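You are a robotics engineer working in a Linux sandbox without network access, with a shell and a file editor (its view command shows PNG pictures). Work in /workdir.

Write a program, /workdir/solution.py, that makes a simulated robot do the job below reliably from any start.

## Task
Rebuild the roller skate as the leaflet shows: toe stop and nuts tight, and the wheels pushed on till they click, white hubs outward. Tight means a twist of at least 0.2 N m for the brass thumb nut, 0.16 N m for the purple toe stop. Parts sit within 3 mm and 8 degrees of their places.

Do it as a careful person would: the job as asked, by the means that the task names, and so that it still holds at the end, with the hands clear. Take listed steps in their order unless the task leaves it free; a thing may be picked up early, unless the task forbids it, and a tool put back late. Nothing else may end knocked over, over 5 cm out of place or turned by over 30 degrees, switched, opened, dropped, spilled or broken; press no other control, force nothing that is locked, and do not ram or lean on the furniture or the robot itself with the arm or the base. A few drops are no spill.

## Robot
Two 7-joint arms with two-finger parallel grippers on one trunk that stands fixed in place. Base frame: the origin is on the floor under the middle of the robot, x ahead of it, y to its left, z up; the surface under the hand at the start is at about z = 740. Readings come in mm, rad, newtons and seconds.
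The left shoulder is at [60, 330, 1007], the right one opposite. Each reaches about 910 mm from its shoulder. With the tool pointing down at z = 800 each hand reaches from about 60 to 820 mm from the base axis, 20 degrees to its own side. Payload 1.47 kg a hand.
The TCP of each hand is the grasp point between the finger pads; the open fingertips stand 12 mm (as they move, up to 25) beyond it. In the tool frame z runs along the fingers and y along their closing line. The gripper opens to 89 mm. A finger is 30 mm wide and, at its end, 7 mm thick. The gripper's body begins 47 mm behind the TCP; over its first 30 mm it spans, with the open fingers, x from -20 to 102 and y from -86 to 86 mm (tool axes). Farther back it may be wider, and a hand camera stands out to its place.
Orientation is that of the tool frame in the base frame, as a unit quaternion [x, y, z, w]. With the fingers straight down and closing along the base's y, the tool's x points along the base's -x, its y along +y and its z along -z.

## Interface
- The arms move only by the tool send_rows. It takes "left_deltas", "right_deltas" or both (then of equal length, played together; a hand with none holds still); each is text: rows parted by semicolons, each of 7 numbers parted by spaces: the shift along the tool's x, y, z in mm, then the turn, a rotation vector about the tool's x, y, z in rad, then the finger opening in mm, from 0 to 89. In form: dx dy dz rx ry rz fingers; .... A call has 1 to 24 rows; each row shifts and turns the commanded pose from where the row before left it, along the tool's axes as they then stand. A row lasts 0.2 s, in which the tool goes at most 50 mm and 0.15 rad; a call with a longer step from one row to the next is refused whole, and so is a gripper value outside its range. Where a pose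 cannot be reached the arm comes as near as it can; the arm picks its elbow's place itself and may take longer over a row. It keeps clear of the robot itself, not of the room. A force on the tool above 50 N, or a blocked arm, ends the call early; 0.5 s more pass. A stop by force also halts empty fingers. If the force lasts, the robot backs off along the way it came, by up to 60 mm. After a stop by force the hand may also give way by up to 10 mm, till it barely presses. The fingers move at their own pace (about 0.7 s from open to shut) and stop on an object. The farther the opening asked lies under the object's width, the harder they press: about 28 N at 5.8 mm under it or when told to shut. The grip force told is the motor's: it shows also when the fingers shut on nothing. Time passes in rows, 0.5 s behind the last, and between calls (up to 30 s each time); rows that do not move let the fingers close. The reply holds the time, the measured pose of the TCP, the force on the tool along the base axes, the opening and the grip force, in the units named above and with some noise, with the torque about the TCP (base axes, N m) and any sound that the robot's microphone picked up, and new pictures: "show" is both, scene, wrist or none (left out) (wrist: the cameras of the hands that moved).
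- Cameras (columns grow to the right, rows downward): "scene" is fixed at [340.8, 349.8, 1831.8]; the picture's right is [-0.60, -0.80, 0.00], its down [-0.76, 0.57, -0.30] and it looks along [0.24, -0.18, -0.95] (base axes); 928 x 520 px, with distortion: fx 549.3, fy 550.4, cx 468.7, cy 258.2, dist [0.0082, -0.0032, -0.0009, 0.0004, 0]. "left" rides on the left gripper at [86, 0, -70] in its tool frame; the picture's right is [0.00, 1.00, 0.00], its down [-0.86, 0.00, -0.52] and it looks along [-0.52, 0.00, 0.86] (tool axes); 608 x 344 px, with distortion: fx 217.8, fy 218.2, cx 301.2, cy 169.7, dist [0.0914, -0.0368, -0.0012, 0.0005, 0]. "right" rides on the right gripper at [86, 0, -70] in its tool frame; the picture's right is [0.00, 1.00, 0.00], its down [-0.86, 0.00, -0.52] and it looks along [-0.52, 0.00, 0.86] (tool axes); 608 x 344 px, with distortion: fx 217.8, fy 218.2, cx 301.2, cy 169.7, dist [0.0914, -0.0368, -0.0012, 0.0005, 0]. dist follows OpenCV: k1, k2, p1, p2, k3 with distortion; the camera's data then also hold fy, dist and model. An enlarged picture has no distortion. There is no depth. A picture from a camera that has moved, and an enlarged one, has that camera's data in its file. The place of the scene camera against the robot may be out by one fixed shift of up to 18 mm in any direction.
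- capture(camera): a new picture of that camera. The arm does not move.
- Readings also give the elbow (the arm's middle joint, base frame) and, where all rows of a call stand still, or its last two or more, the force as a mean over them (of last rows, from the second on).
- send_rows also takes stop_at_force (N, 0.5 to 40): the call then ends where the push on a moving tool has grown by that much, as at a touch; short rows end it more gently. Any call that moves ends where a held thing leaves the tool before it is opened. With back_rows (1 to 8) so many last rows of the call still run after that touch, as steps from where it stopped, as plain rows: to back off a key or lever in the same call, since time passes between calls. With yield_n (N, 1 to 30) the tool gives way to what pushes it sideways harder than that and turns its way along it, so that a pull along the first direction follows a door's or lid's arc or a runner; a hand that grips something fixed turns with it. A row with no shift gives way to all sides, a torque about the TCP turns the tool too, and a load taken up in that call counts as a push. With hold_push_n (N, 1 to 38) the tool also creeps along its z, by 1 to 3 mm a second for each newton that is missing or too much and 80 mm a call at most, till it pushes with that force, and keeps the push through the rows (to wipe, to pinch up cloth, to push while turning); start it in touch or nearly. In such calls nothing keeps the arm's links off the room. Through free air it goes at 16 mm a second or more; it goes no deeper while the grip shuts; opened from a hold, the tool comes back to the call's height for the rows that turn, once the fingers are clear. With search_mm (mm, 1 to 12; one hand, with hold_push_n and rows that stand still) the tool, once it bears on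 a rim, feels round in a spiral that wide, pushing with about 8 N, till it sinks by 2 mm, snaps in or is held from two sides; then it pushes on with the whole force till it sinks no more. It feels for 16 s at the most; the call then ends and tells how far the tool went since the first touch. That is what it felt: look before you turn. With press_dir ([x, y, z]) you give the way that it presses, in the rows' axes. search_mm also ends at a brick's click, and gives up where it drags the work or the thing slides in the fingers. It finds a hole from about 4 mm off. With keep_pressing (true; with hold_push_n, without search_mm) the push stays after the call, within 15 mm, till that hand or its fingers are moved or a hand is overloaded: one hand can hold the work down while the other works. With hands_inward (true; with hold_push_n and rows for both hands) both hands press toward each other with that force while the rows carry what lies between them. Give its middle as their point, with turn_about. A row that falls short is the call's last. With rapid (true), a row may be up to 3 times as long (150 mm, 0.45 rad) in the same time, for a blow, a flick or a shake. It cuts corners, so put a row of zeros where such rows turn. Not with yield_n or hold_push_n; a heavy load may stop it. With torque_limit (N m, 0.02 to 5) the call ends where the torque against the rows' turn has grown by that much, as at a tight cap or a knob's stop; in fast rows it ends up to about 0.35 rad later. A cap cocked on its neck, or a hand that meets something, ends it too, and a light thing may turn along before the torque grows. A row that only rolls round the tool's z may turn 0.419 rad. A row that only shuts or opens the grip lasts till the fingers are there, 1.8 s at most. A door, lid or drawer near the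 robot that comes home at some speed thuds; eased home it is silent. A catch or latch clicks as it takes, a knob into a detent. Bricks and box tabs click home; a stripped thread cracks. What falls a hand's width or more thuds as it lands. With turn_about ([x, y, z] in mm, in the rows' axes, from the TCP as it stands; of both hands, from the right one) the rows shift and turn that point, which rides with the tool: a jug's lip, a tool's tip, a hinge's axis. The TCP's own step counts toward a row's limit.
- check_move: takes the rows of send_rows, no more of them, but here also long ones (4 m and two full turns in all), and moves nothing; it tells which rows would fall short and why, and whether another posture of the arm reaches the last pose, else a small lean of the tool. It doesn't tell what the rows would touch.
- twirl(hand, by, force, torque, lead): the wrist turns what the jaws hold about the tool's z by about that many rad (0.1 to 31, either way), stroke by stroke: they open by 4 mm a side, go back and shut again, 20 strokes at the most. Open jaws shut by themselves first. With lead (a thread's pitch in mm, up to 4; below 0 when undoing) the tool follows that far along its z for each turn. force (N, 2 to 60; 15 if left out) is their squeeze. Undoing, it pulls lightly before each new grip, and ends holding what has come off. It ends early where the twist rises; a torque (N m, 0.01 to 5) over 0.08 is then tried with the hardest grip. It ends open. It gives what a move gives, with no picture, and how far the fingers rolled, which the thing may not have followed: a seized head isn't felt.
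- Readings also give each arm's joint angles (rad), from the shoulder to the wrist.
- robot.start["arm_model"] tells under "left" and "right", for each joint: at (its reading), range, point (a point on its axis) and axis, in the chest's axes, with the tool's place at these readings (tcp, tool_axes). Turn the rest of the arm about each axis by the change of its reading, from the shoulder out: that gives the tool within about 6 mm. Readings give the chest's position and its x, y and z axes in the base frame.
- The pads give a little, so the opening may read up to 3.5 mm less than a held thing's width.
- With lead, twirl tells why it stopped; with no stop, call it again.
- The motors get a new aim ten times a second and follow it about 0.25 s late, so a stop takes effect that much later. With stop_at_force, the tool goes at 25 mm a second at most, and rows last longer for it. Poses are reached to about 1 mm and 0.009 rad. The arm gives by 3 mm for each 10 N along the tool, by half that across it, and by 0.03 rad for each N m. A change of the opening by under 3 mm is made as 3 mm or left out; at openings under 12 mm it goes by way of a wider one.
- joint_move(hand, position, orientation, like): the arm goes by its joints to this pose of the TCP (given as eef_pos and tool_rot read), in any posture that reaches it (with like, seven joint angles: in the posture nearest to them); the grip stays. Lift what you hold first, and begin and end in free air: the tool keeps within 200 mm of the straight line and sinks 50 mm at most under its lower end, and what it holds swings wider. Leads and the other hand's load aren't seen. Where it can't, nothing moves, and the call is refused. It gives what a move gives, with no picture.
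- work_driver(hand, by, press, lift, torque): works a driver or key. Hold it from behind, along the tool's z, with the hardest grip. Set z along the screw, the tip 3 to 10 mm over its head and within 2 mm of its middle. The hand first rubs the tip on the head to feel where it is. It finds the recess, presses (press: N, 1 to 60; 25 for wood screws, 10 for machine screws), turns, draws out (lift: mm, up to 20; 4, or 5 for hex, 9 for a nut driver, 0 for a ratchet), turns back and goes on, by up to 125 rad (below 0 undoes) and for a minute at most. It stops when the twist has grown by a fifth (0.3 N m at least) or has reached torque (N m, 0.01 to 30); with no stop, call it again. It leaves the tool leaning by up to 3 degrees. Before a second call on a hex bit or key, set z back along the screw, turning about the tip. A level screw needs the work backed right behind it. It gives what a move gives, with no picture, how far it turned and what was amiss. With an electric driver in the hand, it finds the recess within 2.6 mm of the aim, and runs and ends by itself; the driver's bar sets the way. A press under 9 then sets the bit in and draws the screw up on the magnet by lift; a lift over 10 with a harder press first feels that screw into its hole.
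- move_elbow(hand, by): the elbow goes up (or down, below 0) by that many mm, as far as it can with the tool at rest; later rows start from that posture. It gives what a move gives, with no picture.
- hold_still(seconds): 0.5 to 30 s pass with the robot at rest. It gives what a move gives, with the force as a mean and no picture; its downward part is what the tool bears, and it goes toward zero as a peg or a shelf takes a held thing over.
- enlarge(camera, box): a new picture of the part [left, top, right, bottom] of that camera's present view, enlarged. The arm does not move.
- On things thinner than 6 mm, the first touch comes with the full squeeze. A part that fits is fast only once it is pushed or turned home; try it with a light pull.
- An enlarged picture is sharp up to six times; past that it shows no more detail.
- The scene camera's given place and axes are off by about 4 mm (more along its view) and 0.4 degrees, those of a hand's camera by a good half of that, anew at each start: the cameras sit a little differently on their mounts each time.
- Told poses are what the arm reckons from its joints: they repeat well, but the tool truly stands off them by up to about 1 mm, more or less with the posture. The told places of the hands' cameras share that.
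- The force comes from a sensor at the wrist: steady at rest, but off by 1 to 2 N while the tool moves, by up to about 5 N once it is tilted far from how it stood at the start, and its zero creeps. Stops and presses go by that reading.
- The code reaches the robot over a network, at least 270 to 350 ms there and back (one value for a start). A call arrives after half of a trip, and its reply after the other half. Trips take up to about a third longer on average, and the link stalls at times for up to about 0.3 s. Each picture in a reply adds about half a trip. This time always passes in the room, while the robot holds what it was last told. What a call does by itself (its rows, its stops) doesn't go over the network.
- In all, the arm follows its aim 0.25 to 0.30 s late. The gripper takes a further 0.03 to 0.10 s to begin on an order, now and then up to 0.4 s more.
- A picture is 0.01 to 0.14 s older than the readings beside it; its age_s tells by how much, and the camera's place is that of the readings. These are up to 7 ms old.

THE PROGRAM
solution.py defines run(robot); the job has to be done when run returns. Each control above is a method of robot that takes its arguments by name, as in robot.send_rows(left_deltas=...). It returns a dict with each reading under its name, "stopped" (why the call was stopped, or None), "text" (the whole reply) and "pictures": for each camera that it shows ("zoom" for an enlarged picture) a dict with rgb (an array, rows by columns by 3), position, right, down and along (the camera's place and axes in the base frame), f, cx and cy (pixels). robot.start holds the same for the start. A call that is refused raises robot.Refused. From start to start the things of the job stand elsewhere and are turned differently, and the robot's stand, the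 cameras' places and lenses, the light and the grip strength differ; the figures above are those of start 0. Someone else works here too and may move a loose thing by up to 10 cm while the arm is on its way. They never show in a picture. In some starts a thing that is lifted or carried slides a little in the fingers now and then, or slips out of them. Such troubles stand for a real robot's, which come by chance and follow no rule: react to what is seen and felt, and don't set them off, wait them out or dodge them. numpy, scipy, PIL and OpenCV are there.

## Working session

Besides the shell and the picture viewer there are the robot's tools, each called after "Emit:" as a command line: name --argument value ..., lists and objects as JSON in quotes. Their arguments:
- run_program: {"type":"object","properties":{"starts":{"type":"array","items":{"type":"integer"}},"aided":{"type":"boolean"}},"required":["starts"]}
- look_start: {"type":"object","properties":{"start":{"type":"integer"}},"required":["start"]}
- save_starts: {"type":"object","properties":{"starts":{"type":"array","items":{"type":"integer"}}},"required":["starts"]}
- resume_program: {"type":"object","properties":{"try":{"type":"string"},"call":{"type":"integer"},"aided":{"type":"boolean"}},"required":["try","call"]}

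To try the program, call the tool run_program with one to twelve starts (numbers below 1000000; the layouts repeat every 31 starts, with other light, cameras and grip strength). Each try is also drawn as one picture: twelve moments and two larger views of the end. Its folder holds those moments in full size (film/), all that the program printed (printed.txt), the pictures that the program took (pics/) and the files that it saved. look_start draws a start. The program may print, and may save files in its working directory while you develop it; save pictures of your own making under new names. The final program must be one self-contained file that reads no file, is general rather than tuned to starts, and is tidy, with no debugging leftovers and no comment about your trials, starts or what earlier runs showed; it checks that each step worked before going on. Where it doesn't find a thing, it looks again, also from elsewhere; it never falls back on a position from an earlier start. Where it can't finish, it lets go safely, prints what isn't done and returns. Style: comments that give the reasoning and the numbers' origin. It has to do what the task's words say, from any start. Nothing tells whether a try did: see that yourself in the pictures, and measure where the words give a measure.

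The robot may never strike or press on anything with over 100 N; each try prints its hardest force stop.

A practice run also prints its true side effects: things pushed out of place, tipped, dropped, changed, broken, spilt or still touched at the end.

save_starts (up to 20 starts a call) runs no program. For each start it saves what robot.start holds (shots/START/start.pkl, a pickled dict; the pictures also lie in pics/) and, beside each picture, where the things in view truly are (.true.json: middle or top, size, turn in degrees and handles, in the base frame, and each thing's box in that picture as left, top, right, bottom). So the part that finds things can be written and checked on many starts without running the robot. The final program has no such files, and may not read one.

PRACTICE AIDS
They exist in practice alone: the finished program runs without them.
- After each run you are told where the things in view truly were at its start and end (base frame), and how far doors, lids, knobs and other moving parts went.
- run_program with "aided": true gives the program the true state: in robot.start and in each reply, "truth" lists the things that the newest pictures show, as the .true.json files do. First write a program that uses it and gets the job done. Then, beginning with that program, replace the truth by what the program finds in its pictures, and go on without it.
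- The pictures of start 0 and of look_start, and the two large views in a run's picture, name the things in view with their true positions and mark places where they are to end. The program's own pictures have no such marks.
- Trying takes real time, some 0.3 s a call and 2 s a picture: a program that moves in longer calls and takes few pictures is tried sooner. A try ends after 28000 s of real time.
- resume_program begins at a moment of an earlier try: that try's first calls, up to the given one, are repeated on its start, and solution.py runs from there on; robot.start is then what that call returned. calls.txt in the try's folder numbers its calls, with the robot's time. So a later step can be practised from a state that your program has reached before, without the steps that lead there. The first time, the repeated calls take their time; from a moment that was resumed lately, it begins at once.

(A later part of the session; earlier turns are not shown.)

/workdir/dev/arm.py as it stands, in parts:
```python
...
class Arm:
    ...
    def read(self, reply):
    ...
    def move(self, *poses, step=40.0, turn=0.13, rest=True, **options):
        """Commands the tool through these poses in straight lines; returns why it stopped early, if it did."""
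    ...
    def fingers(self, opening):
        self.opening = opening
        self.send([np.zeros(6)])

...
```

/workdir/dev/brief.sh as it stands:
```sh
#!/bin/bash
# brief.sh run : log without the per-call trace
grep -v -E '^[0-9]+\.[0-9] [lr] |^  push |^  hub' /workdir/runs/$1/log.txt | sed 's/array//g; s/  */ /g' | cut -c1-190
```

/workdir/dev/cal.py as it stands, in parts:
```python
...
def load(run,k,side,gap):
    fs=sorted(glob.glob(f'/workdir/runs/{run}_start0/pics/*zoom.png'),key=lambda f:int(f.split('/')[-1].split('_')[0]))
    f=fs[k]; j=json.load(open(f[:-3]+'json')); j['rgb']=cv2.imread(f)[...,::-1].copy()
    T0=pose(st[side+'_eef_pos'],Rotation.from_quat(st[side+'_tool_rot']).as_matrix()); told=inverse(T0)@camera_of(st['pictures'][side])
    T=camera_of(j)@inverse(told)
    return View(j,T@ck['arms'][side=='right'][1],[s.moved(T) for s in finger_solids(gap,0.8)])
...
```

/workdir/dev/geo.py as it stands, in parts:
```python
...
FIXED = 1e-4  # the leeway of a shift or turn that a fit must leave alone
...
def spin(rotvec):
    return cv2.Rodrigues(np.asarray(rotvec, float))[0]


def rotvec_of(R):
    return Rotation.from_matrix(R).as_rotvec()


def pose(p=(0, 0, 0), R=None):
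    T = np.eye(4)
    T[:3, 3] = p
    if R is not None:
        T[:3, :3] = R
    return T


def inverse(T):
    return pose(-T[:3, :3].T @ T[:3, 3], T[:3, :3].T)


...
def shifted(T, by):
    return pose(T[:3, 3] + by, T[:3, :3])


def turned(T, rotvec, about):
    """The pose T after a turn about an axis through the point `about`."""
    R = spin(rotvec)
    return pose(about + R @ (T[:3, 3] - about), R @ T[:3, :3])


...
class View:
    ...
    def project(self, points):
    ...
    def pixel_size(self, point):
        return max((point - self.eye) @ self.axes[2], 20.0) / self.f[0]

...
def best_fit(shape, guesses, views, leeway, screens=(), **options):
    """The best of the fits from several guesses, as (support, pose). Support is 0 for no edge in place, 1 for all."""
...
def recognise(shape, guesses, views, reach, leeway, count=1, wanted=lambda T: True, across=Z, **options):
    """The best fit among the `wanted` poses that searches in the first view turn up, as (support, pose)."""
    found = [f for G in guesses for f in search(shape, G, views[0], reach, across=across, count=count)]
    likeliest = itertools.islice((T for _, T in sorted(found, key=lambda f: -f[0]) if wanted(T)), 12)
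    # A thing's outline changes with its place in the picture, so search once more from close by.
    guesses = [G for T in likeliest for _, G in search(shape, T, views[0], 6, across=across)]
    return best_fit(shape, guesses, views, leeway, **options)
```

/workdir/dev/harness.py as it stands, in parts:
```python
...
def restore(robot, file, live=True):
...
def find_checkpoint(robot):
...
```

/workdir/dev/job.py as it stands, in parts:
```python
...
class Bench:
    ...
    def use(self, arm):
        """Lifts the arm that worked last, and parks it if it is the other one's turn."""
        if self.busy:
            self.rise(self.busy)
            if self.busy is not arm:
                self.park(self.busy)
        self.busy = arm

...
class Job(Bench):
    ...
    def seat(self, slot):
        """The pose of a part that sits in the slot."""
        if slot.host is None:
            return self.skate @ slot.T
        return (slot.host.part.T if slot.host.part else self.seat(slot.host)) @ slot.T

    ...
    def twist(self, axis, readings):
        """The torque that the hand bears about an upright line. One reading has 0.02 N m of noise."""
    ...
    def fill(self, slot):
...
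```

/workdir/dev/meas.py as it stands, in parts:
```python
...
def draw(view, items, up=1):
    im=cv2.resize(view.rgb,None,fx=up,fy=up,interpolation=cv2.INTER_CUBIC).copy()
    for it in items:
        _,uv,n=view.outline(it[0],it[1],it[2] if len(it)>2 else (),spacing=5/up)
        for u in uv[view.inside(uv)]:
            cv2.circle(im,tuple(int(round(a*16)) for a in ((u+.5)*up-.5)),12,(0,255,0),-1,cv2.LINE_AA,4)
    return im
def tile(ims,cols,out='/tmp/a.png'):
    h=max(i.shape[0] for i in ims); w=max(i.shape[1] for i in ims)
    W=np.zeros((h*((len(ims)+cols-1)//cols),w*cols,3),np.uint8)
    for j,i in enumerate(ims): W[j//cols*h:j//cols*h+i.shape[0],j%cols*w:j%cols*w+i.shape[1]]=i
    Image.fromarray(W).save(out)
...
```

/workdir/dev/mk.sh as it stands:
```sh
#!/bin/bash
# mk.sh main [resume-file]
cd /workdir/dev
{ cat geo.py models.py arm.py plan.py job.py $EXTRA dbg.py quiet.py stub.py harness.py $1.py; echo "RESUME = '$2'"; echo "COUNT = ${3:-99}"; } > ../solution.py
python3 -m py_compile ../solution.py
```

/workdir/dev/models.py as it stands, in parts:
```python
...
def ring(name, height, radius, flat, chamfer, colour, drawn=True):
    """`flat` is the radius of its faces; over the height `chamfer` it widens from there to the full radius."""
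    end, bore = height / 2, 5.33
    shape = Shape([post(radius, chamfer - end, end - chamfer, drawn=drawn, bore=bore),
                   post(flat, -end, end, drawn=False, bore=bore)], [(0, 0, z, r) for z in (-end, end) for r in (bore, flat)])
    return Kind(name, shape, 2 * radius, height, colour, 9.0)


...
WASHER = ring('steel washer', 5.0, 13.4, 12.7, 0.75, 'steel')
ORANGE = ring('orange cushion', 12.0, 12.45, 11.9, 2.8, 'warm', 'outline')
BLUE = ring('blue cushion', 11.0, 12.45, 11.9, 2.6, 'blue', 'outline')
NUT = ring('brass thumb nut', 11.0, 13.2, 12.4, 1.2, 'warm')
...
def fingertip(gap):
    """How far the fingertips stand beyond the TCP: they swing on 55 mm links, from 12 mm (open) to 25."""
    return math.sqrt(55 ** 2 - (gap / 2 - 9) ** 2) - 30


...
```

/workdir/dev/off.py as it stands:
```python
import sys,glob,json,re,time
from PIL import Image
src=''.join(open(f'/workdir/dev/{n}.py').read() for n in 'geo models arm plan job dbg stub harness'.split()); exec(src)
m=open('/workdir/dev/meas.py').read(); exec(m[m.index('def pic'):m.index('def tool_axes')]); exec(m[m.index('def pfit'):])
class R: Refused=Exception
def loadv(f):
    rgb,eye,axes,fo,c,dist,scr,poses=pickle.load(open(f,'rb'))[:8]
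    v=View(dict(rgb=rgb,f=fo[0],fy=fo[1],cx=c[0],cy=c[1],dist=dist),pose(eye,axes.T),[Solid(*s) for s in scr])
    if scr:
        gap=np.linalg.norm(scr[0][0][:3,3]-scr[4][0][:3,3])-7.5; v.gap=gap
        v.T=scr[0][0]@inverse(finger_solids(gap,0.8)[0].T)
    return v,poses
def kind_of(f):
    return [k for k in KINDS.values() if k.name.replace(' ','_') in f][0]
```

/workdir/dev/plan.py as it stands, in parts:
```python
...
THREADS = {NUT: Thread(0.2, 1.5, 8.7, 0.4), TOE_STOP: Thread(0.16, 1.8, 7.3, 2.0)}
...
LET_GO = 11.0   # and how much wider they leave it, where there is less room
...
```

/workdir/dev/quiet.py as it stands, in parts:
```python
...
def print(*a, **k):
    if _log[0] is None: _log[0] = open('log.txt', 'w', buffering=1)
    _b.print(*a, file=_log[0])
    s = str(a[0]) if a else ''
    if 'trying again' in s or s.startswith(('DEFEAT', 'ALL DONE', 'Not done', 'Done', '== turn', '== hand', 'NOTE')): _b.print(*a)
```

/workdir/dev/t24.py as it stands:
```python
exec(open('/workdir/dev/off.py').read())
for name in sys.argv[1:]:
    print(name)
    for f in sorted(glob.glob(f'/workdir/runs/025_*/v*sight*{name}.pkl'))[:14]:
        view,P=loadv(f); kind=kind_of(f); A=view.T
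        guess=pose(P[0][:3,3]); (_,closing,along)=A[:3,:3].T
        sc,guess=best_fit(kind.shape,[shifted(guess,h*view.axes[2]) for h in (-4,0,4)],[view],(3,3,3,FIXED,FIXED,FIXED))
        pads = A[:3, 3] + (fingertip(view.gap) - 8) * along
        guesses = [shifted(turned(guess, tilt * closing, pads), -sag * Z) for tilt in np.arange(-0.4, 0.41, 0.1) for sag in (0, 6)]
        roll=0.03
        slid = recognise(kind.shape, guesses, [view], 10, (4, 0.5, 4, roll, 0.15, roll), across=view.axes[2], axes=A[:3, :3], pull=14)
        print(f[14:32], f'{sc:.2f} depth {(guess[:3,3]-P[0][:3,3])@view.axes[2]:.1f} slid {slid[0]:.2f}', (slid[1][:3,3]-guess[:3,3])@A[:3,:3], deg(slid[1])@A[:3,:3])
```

```bash
cd /workdir/dev; cat > t25.py <<'EOF'
exec(open('/workdir/dev/off.py').read())
ims=[]
for f in ['025_start6/v025*','025_start7/v027*','025_start19/v036*','025_start19/v020*']:
    f=glob.glob('/workdir/runs/'+f)[0]; view,P=loadv(f); kind=kind_of(f); A=view.T; v=view
    guess=pose(P[0][:3,3]); (_,closing,along)=A[:3,:3].T
    sc,guess=best_fit(kind.shape,[shifted(guess,h*view.axes[2]) for h in (-4,0,4)],[view],(3,3,3,FIXED,FIXED,FIXED))
    pads = A[:3, 3] + (fingertip(view.gap) - 8) * along
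    guesses = [shifted(turned(guess, tilt * closing, pads), -sag * Z) for tilt in np.arange(-0.4, 0.41, 0.1) for sag in (0, 6)]
    slid = recognise(kind.shape, guesses, [view], 10, (4, 0.5, 4, .03, 0.15, .03), across=view.axes[2], axes=A[:3, :3], pull=14)
    T=guess; print(v.gap)
    u=v.project(T[:3,3]).astype(int); r=int(16/v.pixel_size(T[:3,3]))
    for im in (draw(v,[(kind.shape,guess)],3),draw(v,[(kind.shape,slid[1])],3)):
        im=np.pad(im,((300,300),(300,300),(0,0)))
        ims.append(cv2.resize(im[300+3*(u[1]-r):300+3*(u[1]+r),300+3*(u[0]-r):300+3*(u[0]+r)],(450,450)))
tile(ims,4)
EOF
python3 t25.py; for s in 5 7 19; do ./brief.sh 025_start$s | grep -E '^==|held|pressed|felt|tightened|step' | grep -v '^== .*washer' | cut -c1-150 | grep -A9 -E 'cushion' | grep -v step | head -24; done
```

```text
23.099999999999994
23.400000000000002
23.600000000000033
24.00000000000003
== rear orange cushion: left cost 1.91 from [697.96 414.63 756.45] z [ 0.31 -0.39 -0.87] -> [ 0.47 -0.17 -0.87] arc 0
 held 0.67 [-0.39 0.2 0.1 ] [ 0.04 -0.12 0. ] slid 0.73 [-0.06 0.2 0.96] [ 0.42 -1.22 0.01]
 pressed 42.48 [-1.69 0.25 40.17]
 felt -1.6 [-2.44 -0.31 -1.6 ]
== front orange cushion: right cost 2.42 from [770.05 -81.15 756.82] z [ 0.38 0.52 -0.77] -> [ 0.63 0.11 -0.77] arc 0
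 held 0.84 [0.63 0.27 0.08] [-0.03 0.08 -0. ] slid 0.86 [-0.37 0.25 0.37] [-0.39 11.38 0. ]
 pressed 0.32 [0.18 0.05 0.32]
== rear truck: left cost 3.24 from [ 661.28 -211.48 778.02] z [ 0.49 -0.31 -0.81] -> [ 0.47 -0.34 -0.81] arc 0
 held 0.68 [-0.09 0.59 0.14] [ 0.16 -0.01 -0.32] slid 0.71 [-0.37 0.49 0.69] [-0.04 0.18 -0.62]
 pressed -2.04 [ 0.69 -0.03 -1.88]
== front truck: left cost 2.93 from [607.18 558.07 777.65] z [-0.09 0.37 -0.93] -> [ 0.16 -0.34 -0.93] arc 0
 held 0.68 [-0.54 -0.31 0.21] [-0.05 -0. -0.1 ] slid 0.7 [-0.37 -0.2 0.83] [-0.63 -0.01 -0.03]
 pressed -1.41 [ 1.49 -1.12 -1.42]
== rear blue cushion: left cost 2.04 from [708.68 468.57 755.95] z [ 0.4 -0.5 -0.77] -> [ 0.64 -0. -0.77] arc 0
 held 0.83 [-0.58 -0.17 -0.03] [-0. -0.07 -0. ] slid 0.85 [-0.55 -0.17 0.24] [ 0.01 -0.39 0. ]
 pressed 24.16 [-0.6 0.25 19.82]
 felt -2.28 [-0.08 0.47 -2.34]
== front blue cushion: right cost 2.48 from [ 773.62 -136.03 756.32] z [ 0.38 0.52 -0.77] -> [ 0.63 0.11 -0.77] arc 0
 held 0.79 [ 0.43 0.06 -0.03] [-0.02 0.13 -0. ] slid 0.87 [-0.47 0.07 -0.49] [-0.21 11.12 0.05]
 pressed 10.0 [1.51 0.59 8.56]
 felt -0.55 [ 0.72 0.41 -0.55]
 held 0.72 [-0.42 0.01 0.17] [0.01 0.14 0. ] slid 0.75 [-0.33 0.02 0.56] [ 0.29 0.79 -0.01]
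 pressed 13.04 [-1.41 0.19 9.24]
 felt -2.41 [-1.13 -0.69 -2.41]
== rear orange cushion: left cost 1.97 from [713.71 413.96 756.71] z [ 0.33 -0.37 -0.87] -> [ 0.47 -0.17 -0.87] arc 0
 held 0.73 [ 0.96 -0.24 0.01] [-0. -0.18 -0. ] slid 0.83 [ 1.27 -0.18 0.63] [ 0.5 -1.89 -0.01]
 pressed 18.6 [ 0.41 -0.38 18.3 ]
 felt -1.67 [ 0.61 -1.54 -1.48]
== front orange cushion: right cost 2.13 from [ 679.17 -131.75 756.71] z [ 0.38 -0.33 -0.87] -> [ 0.39 0.32 -0.86] arc 0
 held 0.67 [-0.19 0. 0. ] [-0.07 -0.23 -0. ] slid 0.77 [-1.29 0.12 -2.42] [ 0.9 2.59 -0.03]
 pressed 40.61 [ 0.44 0.08 40.5 ]
 felt -4.89 [-1.59 -0.2 -4.89]
== rear truck: left cost 2.27 from [592.66 532.98 777.91] z [ 0.34 -0.16 -0.93] -> [ 0.34 -0.17 -0.92] arc 0
 held 0.68 [ 0.09 -0.22 -0.03] [-0.03 -0.03 0.02] slid 0.72 [-0.27 -0.7 1.1 ] [-1.43 -1.03 -0.44]
 pressed -1.69 [ 0.37 0.55 -1.61]
== front truck: right cost 3.03 from [ 609.55 -286.58 777.91] z [-0.04 -0.38 -0.93] -> [ 0.17 0.34 -0.92] arc 0
 held 0.63 [-0.34 0.68 0.19] [-0.02 -0.06 0.01] slid 0.65 [-0.03 0.72 0.1 ] [-0.77 -1.33 0.16]
 pressed -0.44 [ 0.32 0.69 -0.48]
== rear blue cushion: left cost 2.10 from [711.87 468.93 756.21] z [ 0.43 -0.48 -0.77] -> [ 0.64 -0. -0.76] arc 0
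 held 0.87 [ 0.77 -0.33 0.14] [-0.03 -0.09 -0. ] slid 0.89 [ 0.79 -0.38 0.08] [-0.77 -1. 0.03]
 pressed 7.7 [ 0.53 -0.77 7.09]
 felt -1.63 [ 0.28 -0.92 -1.67]
== front blue cushion: right cost 2.33 from [ 697.4 -183.64 756.21] z [ 0.41 -0.5 -0.77] -> [ 0.63 0.11 -0.76] arc 0
 held 0.79 [-0.44 0.48 -0.19] [-0.05 0.07 -0. ] slid 0.86 [-0.55 0.42 -1.25] [-1.38 0.48 0.01]
 pressed 24.17 [-0.45 -0.07 20.77]
 felt -2.06 [-1.1 -0.93 -2.06]
 held 0.82 [0.79 0.13 0.1 ] [0.01 0.1 0. ] slid 0.83 [0.91 0.14 0.5 ] [ 0.23 0.07 -0. ]
 pressed -0.21 [ 0.55 -1.17 -0.22]
== rear orange cushion: right cost 2.04 from [ 697.96 -229.71 756.44] z [ 0.24 -0.25 -0.94] -> [ 0.03 -0.34 -0.94] arc 0
 held 0.71 [ 0.69 0.03 -0.08] [ 0.01 -0.13 0. ] slid 0.75 [1.07 0.04 0.61] [ 0.29 -0.87 0.02]
 pressed 24.91 [ 0.01 -0.4 24.91]
 felt 0.12 [-0.1 -1.38 0.12]
== front orange cushion: right cost 2.35 from [ 376.26 -562.36 756.56] z [-0.14 -0.48 -0.87] -> [-0.05 -0.5 -0.87] arc 0
 held 0.66 [0.69 0.25 0.03] [ 0.02 -0.13 -0. ] slid 0.83 [-1.7 0.21 -3.99] [-0.46 11.59 0.06]
 pressed 39.35 [-0.51 -0.52 38.85]
 felt 30.53 [-0.36 -0.94 30.53]
 held 0.51 [-0.59 -0.13 0. ] [ 0.01 -0.03 0. ] slid 0.79 [0.33 0.03 4.57] [ 0.38 -6.75 -0.03]
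 pressed 0.16 [-0.08 -0.76 0.17]
== rear truck: right cost 1.73 from [704.46 -60.07 777.64] z [ 0.36 -0.12 -0.93] -> [ 0.36 -0.12 -0.93] arc 0
 held 0.68 [0.61 0.5 0.02] [ 0.11 -0.01 -0.33] slid 0.7 [0.53 0.59 0.05] [-0.58 1.03 -0.9 ]
 pressed -0.13 [ 0.92 -0.44 -0.05]
== front truck: right cost 3.04 from [ 217.31 -621.95 777.76] z [-0.38 -0.01 -0.93] -> [ 0.36 -0.12 -0.93] arc 0
--
== rear blue cushion: right cost 2.42 from [ 737.36 -191.34 755.94] z [ 0.45 -0.46 -0.77] -> [ 0.37 -0.53 -0.77] arc 0
 held 0.74 [ 0.63 -0.49 0.18] [-0.02 -0.23 0. ] slid 0.82 [ 0.7 -0.47 0.96] [-0.37 -1.25 -0.04]
 pressed 25.41 [ 0.11 -0.4 25.09]
 felt -1.51 [ 0.31 -0.42 -1.51]
== front blue cushion: right cost 2.42 from [ 352.25 -611.84 756.06] z [-0.14 -0.48 -0.87] -> [ 0.28 -0.41 -0.87] arc 0
 held 0.68 [ 0.65 0.53 -0.01] [ 0. -0.15 -0. ] slid 0.83 [-1.95 0.39 -4.54] [-0.44 12.25 0.04]
 pressed 22.99 [-0.2 -0.19 22.97]
 felt 12.15 [-1.05 -0.63 12.15]
 held 0.67 [0.41 0.16 0.21] [ 0. -0.1 0. ] slid 0.87 [0.49 0.11 2.08] [-0.05 -0.43 -0. ]
```

View /tmp/a.png

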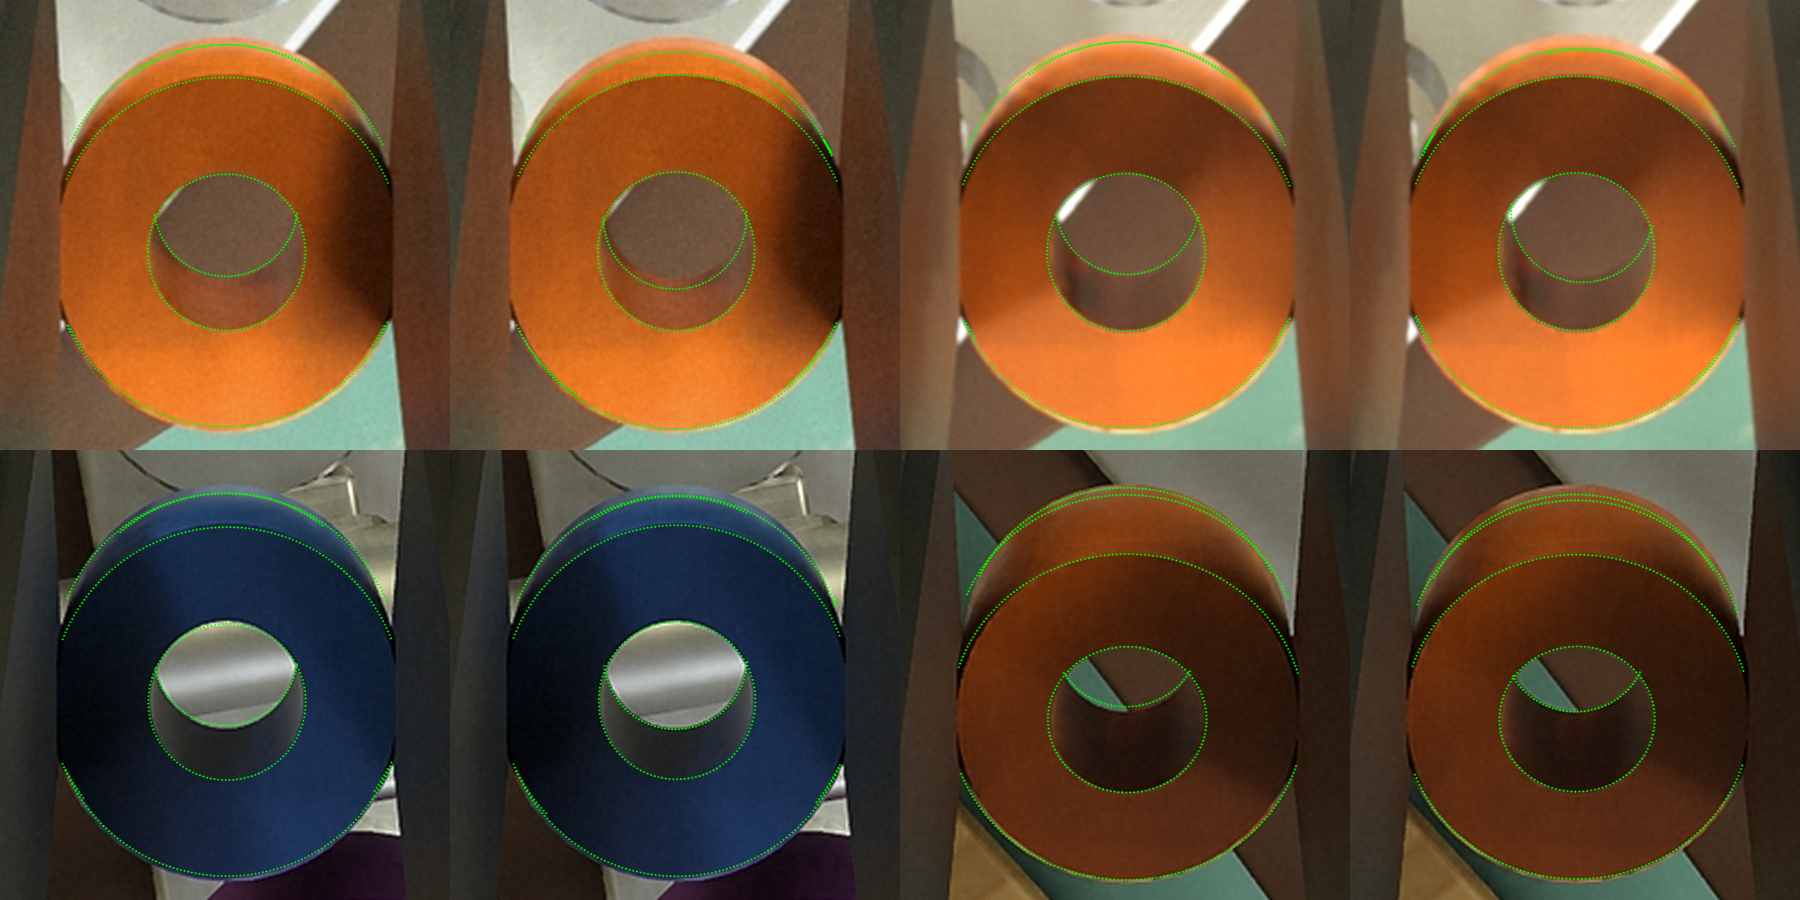

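```bash
cd /workdir/dev; cat > t23.py <<'EOF'
exec(open('/workdir/dev/off.py').read())
import io,contextlib
for name,h in (('orange_cushion',12),('blue_cushion',11)):
    V=[]
    for f in sorted(glob.glob(f'/workdir/runs/025_*/v*sight*{name}.pkl')):
        if any(q in f for q in ('19/v024','6/v021','6/v022','6/v026','6/v027','19/v037')): continue
        V.append(loadv(f))
    for r,fl,cz in itertools.product((12.7,13.0,13.3),(11.9,),(2,3.5,5)):
        k=ring('x',h,r,fl,min(cz,h/2-.1),'warm','outline'); out=[]
        for v,P in V:
            s,T=best_fit(k.shape,[pose(P[0][:3,3]+d*Z) for d in (0,3)],[v],(3,3,3,FIXED,FIXED,FIXED)); out.append(s)
        print(name,r,fl,cz,np.mean(out).round(3),np.array(out))
EOF
python3 t23.py
```

```text
orange_cushion 12.7 11.9 2 0.652 [0.65 0.68 0.65 0.61 0.7  0.45 0.77 0.7 ]
orange_cushion 12.7 11.9 3.5 0.654 [0.62 0.66 0.65 0.67 0.72 0.5  0.75 0.66]
orange_cushion 12.7 11.9 5 0.655 [0.61 0.67 0.63 0.66 0.73 0.55 0.73 0.65]
orange_cushion 13.0 11.9 2 0.574 [0.63 0.61 0.58 0.54 0.51 0.4  0.7  0.63]
orange_cushion 13.0 11.9 3.5 0.627 [0.63 0.64 0.64 0.6  0.64 0.42 0.76 0.68]
orange_cushion 13.0 11.9 5 0.641 [0.62 0.65 0.64 0.64 0.7  0.48 0.74 0.66]
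orange_cushion 13.3 11.9 2 0.517 [0.61 0.45 0.51 0.55 0.54 0.4  0.59 0.49]
orange_cushion 13.3 11.9 3.5 0.575 [0.63 0.59 0.57 0.56 0.54 0.39 0.7  0.62]
orange_cushion 13.3 11.9 5 0.626 [0.61 0.63 0.64 0.6  0.69 0.42 0.75 0.67]
blue_cushion 12.7 11.9 2 0.612 [0.6  0.56 0.58 0.62 0.66 0.65]
blue_cushion 12.7 11.9 3.5 0.663 [0.61 0.62 0.62 0.67 0.72 0.73]
blue_cushion 12.7 11.9 5 0.666 [0.63 0.62 0.66 0.62 0.73 0.74]
blue_cushion 13.0 11.9 2 0.549 [0.51 0.54 0.54 0.54 0.59 0.58]
blue_cushion 13.0 11.9 3.5 0.602 [0.59 0.55 0.59 0.6  0.65 0.63]
blue_cushion 13.0 11.9 5 0.635 [0.6  0.61 0.62 0.62 0.69 0.67]
blue_cushion 13.3 11.9 2 0.547 [0.51 0.47 0.54 0.57 0.6  0.58]
blue_cushion 13.3 11.9 3.5 0.548 [0.52 0.5  0.54 0.55 0.58 0.59]
blue_cushion 13.3 11.9 5 0.598 [0.6  0.54 0.59 0.59 0.65 0.61]
```

```bash
cd /workdir/dev; sed -i 's/itertools.product((12.7,13.0,13.3),(11.9,),(2,3.5,5))/itertools.product((12.3,12.45,12.6),(11.75,11.9),(0.6,1.1))/' t23.py; python3 t23.py
```

```text
orange_cushion 12.3 11.75 0.6 0.619 [0.68 0.52 0.65 0.66 0.54 0.46 0.76 0.68]
orange_cushion 12.3 11.75 1.1 0.628 [0.64 0.56 0.67 0.67 0.57 0.46 0.77 0.69]
orange_cushion 12.3 11.9 0.6 0.672 [0.68 0.68 0.67 0.77 0.62 0.49 0.78 0.69]
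orange_cushion 12.3 11.9 1.1 0.669 [0.66 0.64 0.66 0.79 0.67 0.51 0.76 0.66]
orange_cushion 12.45 11.75 0.6 0.588 [0.67 0.48 0.62 0.61 0.52 0.43 0.73 0.64]
orange_cushion 12.45 11.75 1.1 0.619 [0.65 0.63 0.64 0.61 0.54 0.46 0.75 0.68]
orange_cushion 12.45 11.9 0.6 0.675 [0.69 0.69 0.65 0.68 0.73 0.48 0.78 0.7 ]
orange_cushion 12.45 11.9 1.1 0.675 [0.65 0.7  0.66 0.71 0.71 0.47 0.78 0.7 ]
orange_cushion 12.6 11.75 0.6 0.547 [0.62 0.45 0.59 0.57 0.5  0.42 0.67 0.57]
orange_cushion 12.6 11.75 1.1 0.573 [0.65 0.46 0.61 0.58 0.51 0.42 0.72 0.64]
orange_cushion 12.6 11.9 0.6 0.611 [0.68 0.62 0.63 0.59 0.53 0.45 0.75 0.66]
orange_cushion 12.6 11.9 1.1 0.656 [0.67 0.68 0.64 0.62 0.71 0.47 0.77 0.7 ]
blue_cushion 12.3 11.75 0.6 0.638 [0.66 0.57 0.6  0.66 0.69 0.65]
blue_cushion 12.3 11.75 1.1 0.663 [0.68 0.56 0.64 0.67 0.74 0.69]
blue_cushion 12.3 11.9 0.6 0.727 [0.76 0.59 0.71 0.76 0.83 0.7 ]
blue_cushion 12.3 11.9 1.1 0.746 [0.77 0.6  0.74 0.78 0.87 0.73]
blue_cushion 12.45 11.75 0.6 0.583 [0.63 0.55 0.51 0.6  0.58 0.63]
blue_cushion 12.45 11.75 1.1 0.601 [0.63 0.56 0.54 0.61 0.62 0.65]
blue_cushion 12.45 11.9 0.6 0.649 [0.68 0.58 0.6  0.69 0.7  0.65]
blue_cushion 12.45 11.9 1.1 0.679 [0.7  0.58 0.64 0.71 0.76 0.68]
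blue_cushion 12.6 11.75 0.6 0.556 [0.59 0.5  0.52 0.55 0.56 0.61]
blue_cushion 12.6 11.75 1.1 0.563 [0.6  0.54 0.52 0.56 0.55 0.61]
blue_cushion 12.6 11.9 0.6 0.593 [0.62 0.56 0.54 0.6  0.61 0.63]
blue_cushion 12.6 11.9 1.1 0.608 [0.62 0.57 0.55 0.63 0.63 0.65]
```

```bash
cd /workdir/dev; sed -i "s/12.0, 12.45, 11.9, 2.8, 'warm'/12.0, 12.4, 11.95, 0.8, 'warm'/; s/11.0, 12.45, 11.9, 2.6, 'blue'/11.0, 12.35, 11.95, 0.9, 'blue'/" models.py; python3 t24.py orange_cushion blue_cushion; for s in 5 6 7 8 19; do ./brief.sh 025_start$s | grep -E '^== .*(toe|nut)|tightened|step|twist' | cut -c1-60 | tr '\n' '|' | sed 's/== /\n/g'; echo; done
```

```text
orange_cushion
025_start19/v020_s 0.66 depth 0.3 slid 0.72 [-0.69  0.    0.53] [ 0.09 -1.26  0.03]
025_start19/v023_s 0.71 depth -3.3 slid 0.72 [ 0.29  0.02 -0.28] [-0.02  0.06 -0.02]
025_start19/v024_s 0.55 depth 1.4 slid 0.72 [ 1.02 -0.04 -0.23] [0.29 5.33 0.29]
025_start5/v020_si 0.66 depth 0.2 slid 0.67 [ 0.02  0.   -0.05] [-0.42 -0.4  -0.25]
025_start5/v023_si 0.76 depth 1.4 slid 0.76 [ 0.06  0.01 -0.06] [-0.23 -0.08 -0.21]
025_start6/v020_si 0.77 depth -2.6 slid 0.79 [ 0.1  -0.01 -0.12] [ 0.07 -0.39  0.05]
025_start6/v021_si 0.62 depth 0.3 slid 0.76 [ 1.61  0.12 -0.56] [-0.72  7.19 -0.59]
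025_start6/v022_si 0.64 depth 0.6 slid 0.88 [ 1.72 -0.04 -0.62] [0.28 8.19 0.25]
025_start6/v025_si 0.63 depth -2.4 slid 0.65 [-1.58  0.03  1.01] [-0.08 -4.2  -0.05]
025_start6/v026_si 0.69 depth 1.5 slid 0.77 [-0.02  0.07  0.18] [-0.69  1.67 -0.5 ]
025_start6/v027_si 0.54 depth 1.0 slid 0.75 [ 0.44 -0.09  1.15] [ 0.59 12.81  0.51]
025_start7/v024_si 0.78 depth 0.9 slid 0.78 [-0.14 -0.    0.13] [ 0.37 -0.04  0.19]
025_start7/v027_si 0.70 depth -1.1 slid 0.72 [-2.06  0.    1.37] [ 0.04 -4.19  0.02]
blue_cushion
025_start19/v033_s 0.78 depth 0.1 slid 0.79 [-0.01 -0.01 -0.  ] [ 0.26 -0.41  0.24]
025_start19/v036_s 0.68 depth -3.6 slid 0.72 [-1.56  0.07  1.16] [-0.38 -2.83 -0.22]
025_start19/v037_s 0.65 depth -0.2 slid 0.79 [ 0.95  0.07 -0.28] [-0.61  5.1  -0.46]
025_start5/v032_si 0.73 depth 0.4 slid 0.78 [ 0.15  0.02 -0.16] [-0.17 -1.09 -0.14]
025_start5/v035_si 0.79 depth 0.8 slid 0.79 [ 0.02  0.02 -0.  ] [-0.23  0.36 -0.21]
025_start7/v036_si 0.86 depth 0.9 slid 0.87 [-0.03 -0.    0.01] [ 0.09 -0.52  0.08]
025_start7/v039_si 0.72 depth 1.1 slid 0.76 [-0.28  0.02  0.19] [-0.1  -1.16 -0.09]

toe stop: left cost 7.58 from [553.51 149.19 756.32] z [ | twist [0.027, 0.059, 0.048]| twist [0.331, 0.289]| step 0.125 0.265 [-2.4 -1.1 1.8]| twist [0.3, 0.27, 0.29]| twist [0.028, 0.027, 0.028]| tightened 0.259 0.12|
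rear brass thumb nut: left cost 5.80 from [730.71 579.4 7| twist [0.008, 0.008, 0.009]| twist [0.104, 0.095]| step 0.2 0.091 [ 0.7 -0.6 2.9]| twist [0.275, 0.223]| step 0.4 0.24 [ 0.7 -0.3 2.8]| twist [0.268, 0.248]| step 0.524 0.25 [ 3.2 -1. 2.4]| twist [0.091, 0.121]| step 0.625 0.097 [ 6.7 -1.5 1.5]| twist [0.354, 0.274]| step 0.825 0.305 [12.8 -3.5 1.1]| twist [0.274, 0.252, 0.232]| twist [0.019, 0.029, 0.029]| tightened 0.227 0.82| twist [-0.023, -0.023, -0.002]| twist [-0.009, -0.05]| step 0.2 -0.013 [2.4 1.6 0.1]| twist [0.383, 0.314]| step 0.4 0.364 [ 0.2 -0.7 0.3]| twist [0.402, 0.345, 0.344]| twist [0.018, -0.003, 0.018]| tightened 0.352 0.4|
front brass thumb nut: right cost 6.64 from [ 780.95 -248|
front brass thumb nut: right cost 8.62 from [ 722.56 -197| twist [0.051, 0.051, 0.051]| twist [0.108, 0.068]| step 0.2 0.037 [-0.9 1.2 0.6]| twist [0.097, 0.017]| step 0.4 0.006 [-0.9 1.5 0.6]| twist [0.198, 0.148]| step 0.6 0.122 [-2.5 0.6 1.6]| twist [0.027, 0.057]| step 0.8 -0.009 [-0.1 1.8 2.9]| twist [-0.046, -0.016]| step 1.0 -0.082 [1.3 3.3 2.9]| twist [0.24, 0.192]| step 1.2 0.165 [1.6 4. 0.9]| twist [0.198, 0.127]| step 1.222 0.111 [-1. 2.4 2.7]| twist [0.087, 0.07, 0.077]| twist [-0.041, -0.021, -0.021]| tightened 0.105 1.22| twist [0.031, 0.041, 0.031]| twist [0.238, 0.258]| step 0.2 0.213 [-2. 1.2 0.2]| twist [-0.073, -0.093]| step 0.392 -0.118 [-1. 2.2 0.7]| twist [0.274, 0.264]| step 0.592 0.235 [0.3 3.8 0.5]| twist [0.244, 0.294]| step 0.731 0.234 [3.9 5.7 0.7]| twist [0.177, 0.117]| step 0.87 0.112 [2. 3.4 0.7]| twist [-0.063, -0.023]| step 1.07 -0.078 [-0.9 2.3 0.7]| twist [0.244, 0.135]| step 1.222 0.155 [-1.1 2.6 1.4]| twist [0.159, 0.115, 0.153]| twist [-0.02, -0.02, -0.02]| tightened 0.163 1.22| twist [0.051, 0.061, 0.051]| twist [0.298, 0.268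]| step 0.2 0.228 [-1.5 1.5 0.4]| twist [0.058, 0.048]| step 0.354 -0.002 [-1.2 1.1 0.7]| twist [0.237, 0.306]| step 0.554 0.217 [-1.4 2. 0.5]| twist [0.256, 0.246]| step 0.736 0.197 [2.4 4.7 0.3]| twist [0.017, 0.047]| step 0.936 -0.022 [6.2 6.1 0.4]| twist [0.097, 0.067]| step 1.136 0.027 [1.7 3.2 0.8]| twist [0.167, 0.117]| step 1.222 0.087 [1.9 2.6 3.1]| twist [0.206, 0.215, 0.166]| twist [-0.051, -0.041, -0.051]| tightened 0.243 1.22|

toe stop: left cost 4.43 from [517.37 -16.31 755.05] z [ | twist [0.01, -0.0, 0.01]| twist [0.291, 0.192]| step 0.125 0.235 [ 2. -3.1 0.8]| twist [0.203, 0.201]| step 0.145 0.195 [ 2.3 -3.3 0.5]| twist [0.263, 0.253]| step 0.172 0.252 [ 2.6 -3. 1.1]| twist [0.171, 0.179, 0.188]| twist [0.01, 0.0, 0.001]| tightened 0.176 0.17| twist [-0.01, -0.01, -0.01]| twist [0.863, 0.853]| step 0.125 0.868 [ 2.4 -4.6 0.3]| twist [0.833, 0.753, 0.784]| twist [-0.02, -0.02, -0.02]| tightened 0.81 0.12|

toe stop: left cost 4.53 from [506.57 89.89 755.85] z [ 0|
toe stop: left cost 5.19 from [551.81 172.94 757.04] z [ | twist [0.03, 0.02, 0.03]| twist [0.261, 0.25]| step 0.125 0.229 [ 1.7 -3.5 1.2]| twist [0.301, 0.281]| step 0.145 0.265 [ 1.4 -3.3 1.5]| twist [0.321, 0.321, 0.241]| twist [0.019, 0.01, 0.019]| tightened 0.278 0.14|
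rear brass thumb nut: left cost 5.77 from [708.09 581.87 | twist [0.02, 0.02, 0.021]| twist [0.143, 0.123]| step 0.2 0.113 [ 3.9 -2.4 0.1]| twist [0.196, 0.187]| step 0.4 0.171 [ 3.7 -2.2 0.3]| twist [0.334, 0.293]| step 0.6 0.293 [ 4. -2.7 0.2]| twist [0.253, 0.233, 0.223]| twist [0.03, 0.01, 0.009]| tightened 0.22 0.6| twist [-0.0, 0.009, 0.01]| twist [0.129, 0.118]| step 0.2 0.117 [-3.2 -1.8 1. ]| twist [0.179, 0.159]| step 0.4 0.162 [-6.8 -1.6 1.6]| twist [-0.001, -0.001]| step 0.6 -0.007 [-1. 0.2 0. ]| twist [0.01, 0.021]| step 0.8 0.009 [-3.2 -0.3 4.4]| twist [0.008, 0.008]| step 1.0 0.001 [-3.1 1. 4.8]| twist [0.023, 0.023]| step 1.2 0.016 [-4.1 0.8 4.8]| twist [0.013, 0.013]| step 1.4 0.007 [-4.1 1.7 5.4]| twist [0.02, 0.019]| step 1.6 0.013 [-4.1 1.4 5.3]| twist [-0.005, -0.005]| step 1.8 -0.011 [-2.1 1.6 5.2]| twist [-0.002, -0.012]| step 1.92 -0.013 [-2.4 1.9 5.5]| twist [-0.023, -0.012, -0.002]| twist [-0.012, -0.022, -0.012]| tightened 0.003 1.92| twist [-0.011, -0.011, -0.0]| twist [0.093, 0.154]| step 0.2 0.13 [ 9.9 -2.7 -0.2]| twist [0.048, 0.037]| step 0.4 0.05 [11.2 -2.8 -0.3]| twist [0.333, 0.313]| step 0.6 0.33 [ 6.1 -2.9 -0.1]| twist [0.323, 0.293, 0.273]| twist [0.04, 0.04, 0.03]| tightened 0.26 0.6|
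front brass thumb nut: right cost 6.53 from [ 734.85 -290| twist [-0.031, -0.032, -0.011]| twist [0.014, 0.055]| step 0.2 0.059 [1.5 1. 0.2]| twist [0.152, 0.113]| step 0.4 0.157 [ 0.4 -0.4 0.2]| twist [0.195, 0.165]| step 0.6 0.205 [ 1.3 -0.3 0.4]| twist [0.235, 0.195]| step 0.8 0.24 [4.1 1.4 1.3]| twist [0.108, 0.109]| step 0.925 0.134 [7.7 3.1 0.4]| twist [0.3, 0.28]| step 1.125 0.315 [13.3 6. -0.1]| twist [0.26, 0.22, 0.21]| twist [-0.05, -0.03, -0.03]| tightened 0.267 1.13|

toe stop: right cost 5.92 from [546.56 146.83 754.84] z [| twist [-0.063, -0.063, -0.073]| twist [0.716, 0.706]| step 0.125 0.777 [ 1.8 1.5 -0.4]| twist [0.715, 0.514, 0.676]| twist [-0.084, -0.084, -0.084]| tightened 0.719 0.12|

toe stop: right cost 4.75 from [ 418.18 -334.73 754.96] z| twist [0.01, 0.01, 0.02]| twist [0.282, 0.282]| step 0.125 0.269 [1.1 1.3 2.5]| twist [0.302, 0.302, 0.242]| twist [0.02, 0.02, 0.02]| tightened 0.262 0.12|
rear brass thumb nut: right cost 4.48 from [ 302.93 -713.| twist [-0.039, -0.039, -0.029]| twist [0.114, 0.094]| step 0.2 0.14 [ 2.8 -2.2 0. ]| twist [0.261, 0.211]| step 0.4 0.272 [ 7.4 -3.5 -0.6]| twist [0.33, 0.222]| step 0.445 0.312 [ 8.4 -3.6 -0.7]| twist [0.142, 0.212, 0.121]| twist [-0.03, -0.03, -0.04]| tightened 0.192 0.44| twist [-0.03, -0.029, -0.03]| twist [-0.028, -0.018]| step 0.2 0.006 [ 4.6 -2.7 -0.5]| twist [0.331, 0.181]| step 0.4 0.286 [ 5.1 -2.8 -0.5]| twist [0.26, 0.242]| step 0.42 0.28 [ 7.7 -3.3 -0.6]| twist [0.301, 0.243]| step 0.444 0.301 [ 7.5 -3.2 -0.6]| twist [0.132, 0.143, 0.173]| twist [-0.049, -0.04, -0.049]| tightened 0.195 0.44| twist [-0.029, -0.039, -0.049]| twist [-0.106, -0.117]| step 0.2 -0.073 [ 5.3 -2.5 -0.7]| twist [0.232, 0.244]| step 0.4 0.277 [ 4.3 -2.3 -0.7]| twist [0.25, 0.16]| step 0.433 0.244 [ 4.7 -3.1 -0.7]|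 twist [0.258, 0.169]| step 0.547 0.252 [ 9. -4.3 -0.6]| twist [0.018, -0.003]| step 0.641 0.047 [11.6 -5. -0.6]| twist [0.323, 0.28]| step 0.841 0.341 [17.4 -8.3 -0.6]| twist [0.163, 0.151, 0.252]| twist [-0.011, -0.012, -0.021]| tightened 0.203 0.84| twist [-0.039, -0.039, -0.049]| twist [-0.067, -0.087]| step 0.2 -0.034 [ 2.1 -2.5 0. ]| twist [0.224, 0.323]| step 0.4 0.316 [ 4.7 -3.2 -0.6]| twist [0.123, 0.295, 0.284]| twist [-0.04, -0.04, -0.04]| tightened 0.274 0.4|
front brass thumb nut: right cost 5.77 from [ 818.32 -112| twist [-0.073, -0.062, -0.073]| twist [0.04, 0.001]| step 0.2 0.089 [-2. -2.2 0.5]| twist [0.025, 0.005]| step 0.4 0.084 [-5.2 -1.7 1.6]| twist [-0.038, -0.069]| step 0.6 0.015 [-10. 1.1 4.8]| twist [0.026, 0.004]| step 0.8 0.084 [-11.5 1.3 6.6]| twist [0.051, 0.032]| step 1.0 0.111 [-11.7 1.5 8.2]| twist [0.035, 0.035]| step 1.2 0.104 [-0.9 0.6 0. ]| twist [0.064, 0.074]| step 1.4 0.138 [-6.9 2.1 12.2]| twist [0.065, 0.065]| step 1.6 0.134 [-6.2 2.4 12.5]| twist [0.063, 0.064]| step 1.8 0.133 [-4.4 2.6 12.9]| twist [0.03, 0.051]| step 2.0 0.11 [-3.7 2.9 12.5]| twist [0.05, 0.051]| step 2.2 0.12 [-3. 3.2 13.2]| twist [0.056, 0.056]| step 2.4 0.125 [-0.6 2.8 12.7]| twist [0.003, 0.024]| step 2.6 0.083 [ 0.4 3. 12.8]| twist [0.025, 0.014, 0.003]| twist [0.012, 0.001, 0.012]| tightened 0.006 2.6| twist [-0.05, -0.05, -0.061]| twist [0.009, 0.144]| step 0.2 0.131 [ 2.7 -2.7 -0.8]| twist [0.223, 0.171]| step 0.4 0.251 [-0.8 -2.5 -0.1]| twist [0.148, 0.127]| step 0.497 0.191 [ 2.8 -2.7 -0.7]| twist [0.013, -0.028]| step 0.697 0.046 [ 5.6 -5.8 -0.7]| twist [0.3, 0.291]| step 0.897 0.349 [-0.7 -3.5 1. ]| twist [0.351, 0.331, 0.29]| twist [0.031, 0.021, 0.021]| tightened 0.3 0.9|
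```

```bash
cd /workdir/dev; python3 -c "
import json,glob
d=json.load(open(glob.glob('/workdir/shots/5/pics/*scene.true.json')[0])); print([t for t in d['things'] if 'nut' in t['name']][0]); print(d.keys())"; ./brief.sh 025_start5 | grep -E 'CHECK|^== .*nut' | tail -9 | cut -c1-120; ./brief.sh 025_start5 | grep -A22 '^== front brass' | cut -c1-150 | head -40; grep -m3 finger_force -r ../runs/003_start0/printed.txt
```

```text
{'name': 'brass thumb nut', 'centre': [728.0, 579.0, 755.0], 'size': [27.0, 26.0, 11.0], 'yaw': -101.0, 'tilt': 0, 'foot_top_z': [750.0, 761.0], 'box': [370, 168, 382, 179]}
dict_keys(['time_s', 'things'])
== rear brass thumb nut: left cost 5.80 from [730.71 579.4 755.95] z [ 0.55 -0.33 -0.77] -> [ 0.49 0.41 -0.77] arc 110
CHECKPOINT 433
== front brass thumb nut: right cost 6.64 from [ 780.95 -248.8 756.32] z [ 0.38 0.52 -0.77] -> [ 0.11 0.63 -0.77] arc 90
== front brass thumb nut: right cost 8.62 from [ 722.56 -197.88 755.46] z [ 0.43 -0.25 -0.87] -> [ 0.17 0.47 -0.87] arc 
CHECKPOINT 691
CHECKPOINT 719
CHECKPOINT 746
CHECKPOINT 772
CHECKPOINT 794
== front brass thumb nut: right cost 6.64 from [ 780.95 -248.8 756.32] z [ 0.38 0.52 -0.77] -> [ 0.11 0.63 -0.77] arc 90
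 pick brass thumb nut 0.68 (([ 780.32, -248.52, 755.77]), ([-0.64, 0.28, -0.56]), ([-0., 0., 0.]))
front brass thumb nut: the fingers closed to 0.0 mm on the brass thumb nut; trying again
 stray brass thumb nut [ 780.95 -248.8 750. ] 0.83 (([ 722.16, -198.22, 755.43]), ([ 0.03, -0.06, 1. ]))
 two looks 0.53 [ 722.09 -197.84 755.39] [ 0. -0. 1.] free 0.56 [ 722. -197.83 755.74] [ 0.06 -0.07 1. ]
 stray brass thumb nut [ 749.61 -160.27 750. ] 0.81 (([ 722.57, -197.91, 755.98]), ([0.01, 0.03, 1. ]))
 two looks 0.6 [ 722.56 -197.88 755.46] [0. 0. 1.] free 0.61 [ 722.72 -197.8 756.58] [-0.02 0. 1. ]
== front brass thumb nut: right cost 8.62 from [ 722.56 -197.88 755.46] z [ 0.43 -0.25 -0.87] -> [ 0.17 0.47 -0.87] arc 70
 pick brass thumb nut 0.61 (([ 721.87, -197.55, 757.28]), ([-0.69, 0.33, 1.82]), ([ 0., -0., -0.]))
 held 0.58 [-0.27 -0.02 0.11] [-0.01 0. 0. ] slid 0.63 [-0.06 -0.02 1.35] [-0.19 0.53 -0.02]
 host 0.83 [-0.84 -0.16 -0.71] pin 0.74 [-0.01 -0.03 -0. ]
 felt 7.25 [0.42 0.74 7.22]
 stroke 0 8.7 False 70 [0.38 0.48 7.02] F [-1.8 -1.2 -2.3] 26.9
 stroke 1 8.41 False 70 [0.44 0.12 9.05] F [-0.5 0.3 3.4] 26.9
 stroke 2 8.12 False 70 [ 0.61 -0.29 8.15] F [ 1.3 -0.6 3.1] 26.9
 stroke 3 7.83 False 70 [ 0.75 -0.07 8.14] F [-0.1 -0.3 3.2] 26.9
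 stroke 4 7.54 False 70 [ 0.64 -0.12 7.64] F [-0.5 -0.3 3. ] 26.9
 stroke 5 7.24 False 70 [ 0.73 -0.09 7.34] F [0.1 0.6 2.7] 26.9
 stroke 6 6.95 False 70 [0.54 0.6 7.24] F [-0.8 -0.3 2.8] 26.9
 stroke 7 6.66 False 70 [0.43 0.24 7.14] F [-0.7 0.4 2.9] 26.4
 stroke 8 6.37 False 70 [ 0.66 -0.15 6.44] F [0.9 0.3 3. ] 26.0
 stroke 9 6.08 False 70 [0.37 0.33 6.34] F [-1.1 -0.5 2.9] 25.7
 stroke 10 5.79 False 70 [0.81 0.21 6.25] F [-0.9 1.3 3. ] 25.7
 stroke 11 5.49 False 70 [0.76 0.52 6.04] F [-0.1 1.4 2.6] 25.7
 stroke 12 5.2 False 70 [0.61 0.63 5.84] F [-0.9 0.4 2.5] 26.0
 stroke 13 4.91 False 70 [ 0.68 -0.05 5.45] F [-0.6 0.6 3.7] 26.0
 stroke 14 4.62 False 70 [ 0.82 -0.06 4.94] F [0.3 1.5 2.7] 26.0
 stroke 15 4.32 False 70 [0.63 0.16 5.04] F [-0.6 0.6 2.8] 26.0
 stroke 16 4.03 False 70 [0.49 0.27 4.64] F [-0.2 1.1 2.3] 26.0
 stroke 17 3.74 False 70 [0.68 0.37 4.15] F [-0.8 0.1 2.8] 26.0
```

```bash
cd /workdir/dev; cat > e12.py <<'EOF'

def true_nut(job, axis):
    r = job.robot.capture(camera=job.busy.name)
    t = [t for t in (r['truth']['things'] if isinstance(r['truth'], dict) else r['truth']) if 'nut' in t['name']]
    t = min(t, key=lambda t: np.linalg.norm(np.array(t['centre']) - axis))
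    return t['yaw'], t['centre']
def screw(self, slot, plan, seat):
    arm, kind, axis, grip = plan.arm, slot.kind, seat[:3, 3], inverse(self.holding[1])
    tight, pitch, height, stiffness = THREADS[kind]
    def turn(first, last, step, press, **options):
        angles = np.linspace(first, last, math.ceil(abs(last - first) / step) + 1)[1:]
        heights = np.maximum(height - pitch * np.maximum(angles - first, 0) / (2 * math.pi), 1.2) - press
        return arm.move(*[shifted(turned(seat, -a * Z, axis), h * Z) @ grip for a, h in zip(angles, heights)], turn=step + 0.01, **options)
    snug = False
    while not snug:
        snug = bool(turn(0, plan.arc, 0.13 if height > pitch else 0.08, 1.0, torque_limit=0.14))
        from_middle = (inverse(seat) @ arm.T @ inverse(grip))[:3, :3] @ spin(plan.arc / 2 * Z)
        angle = plan.arc / 2 - rotvec_of(from_middle)[2]
        arm.fingers(kind.width + LET_GO)
        if height < 2.5: print('stroke', round(height, 2), round(math.degrees(angle)), true_nut(self, axis))
        height, grip = height - pitch * angle / (2 * math.pi), plan.grip
        turn(angle + 0.01, 0, 0.28, 0, rapid=True)
        if not snug: arm.fingers(0)
    for rnd in range(3):
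        zero = self.twist(axis, 2); free = arm.force
        arm.fingers(0); print('ROUND', rnd, true_nut(self, axis), arm.gap)
        for k in range(14):
            load = arm.force - free
            arm.move(shifted(turned(arm.aim, -0.06 * Z, axis + (arm.aim[:3,3]*0)), 0.2 * load * (rnd > 0)), rest=False)
            felt = self.twist(axis, 2) - zero
            print('  S', k, round(felt, 3), true_nut(self, axis), arm.force - free, arm.gap, (inverse(seat) @ arm.T @ inverse(grip))[:3, 3])
        arm.fingers(kind.width + LET_GO); print('zero', self.twist(axis, 2) - zero, true_nut(self, axis))
        turn(0.85, 0, 0.28, 0, rapid=True)
    return True
def run(robot):
    Job.screw = screw
    job = restore(robot, find_checkpoint(robot))
    job.fill([s for s in job.slots if not s.part][0])
    job.use(None)
EOF
./mk.sh e12
```

```text
(no output)
```

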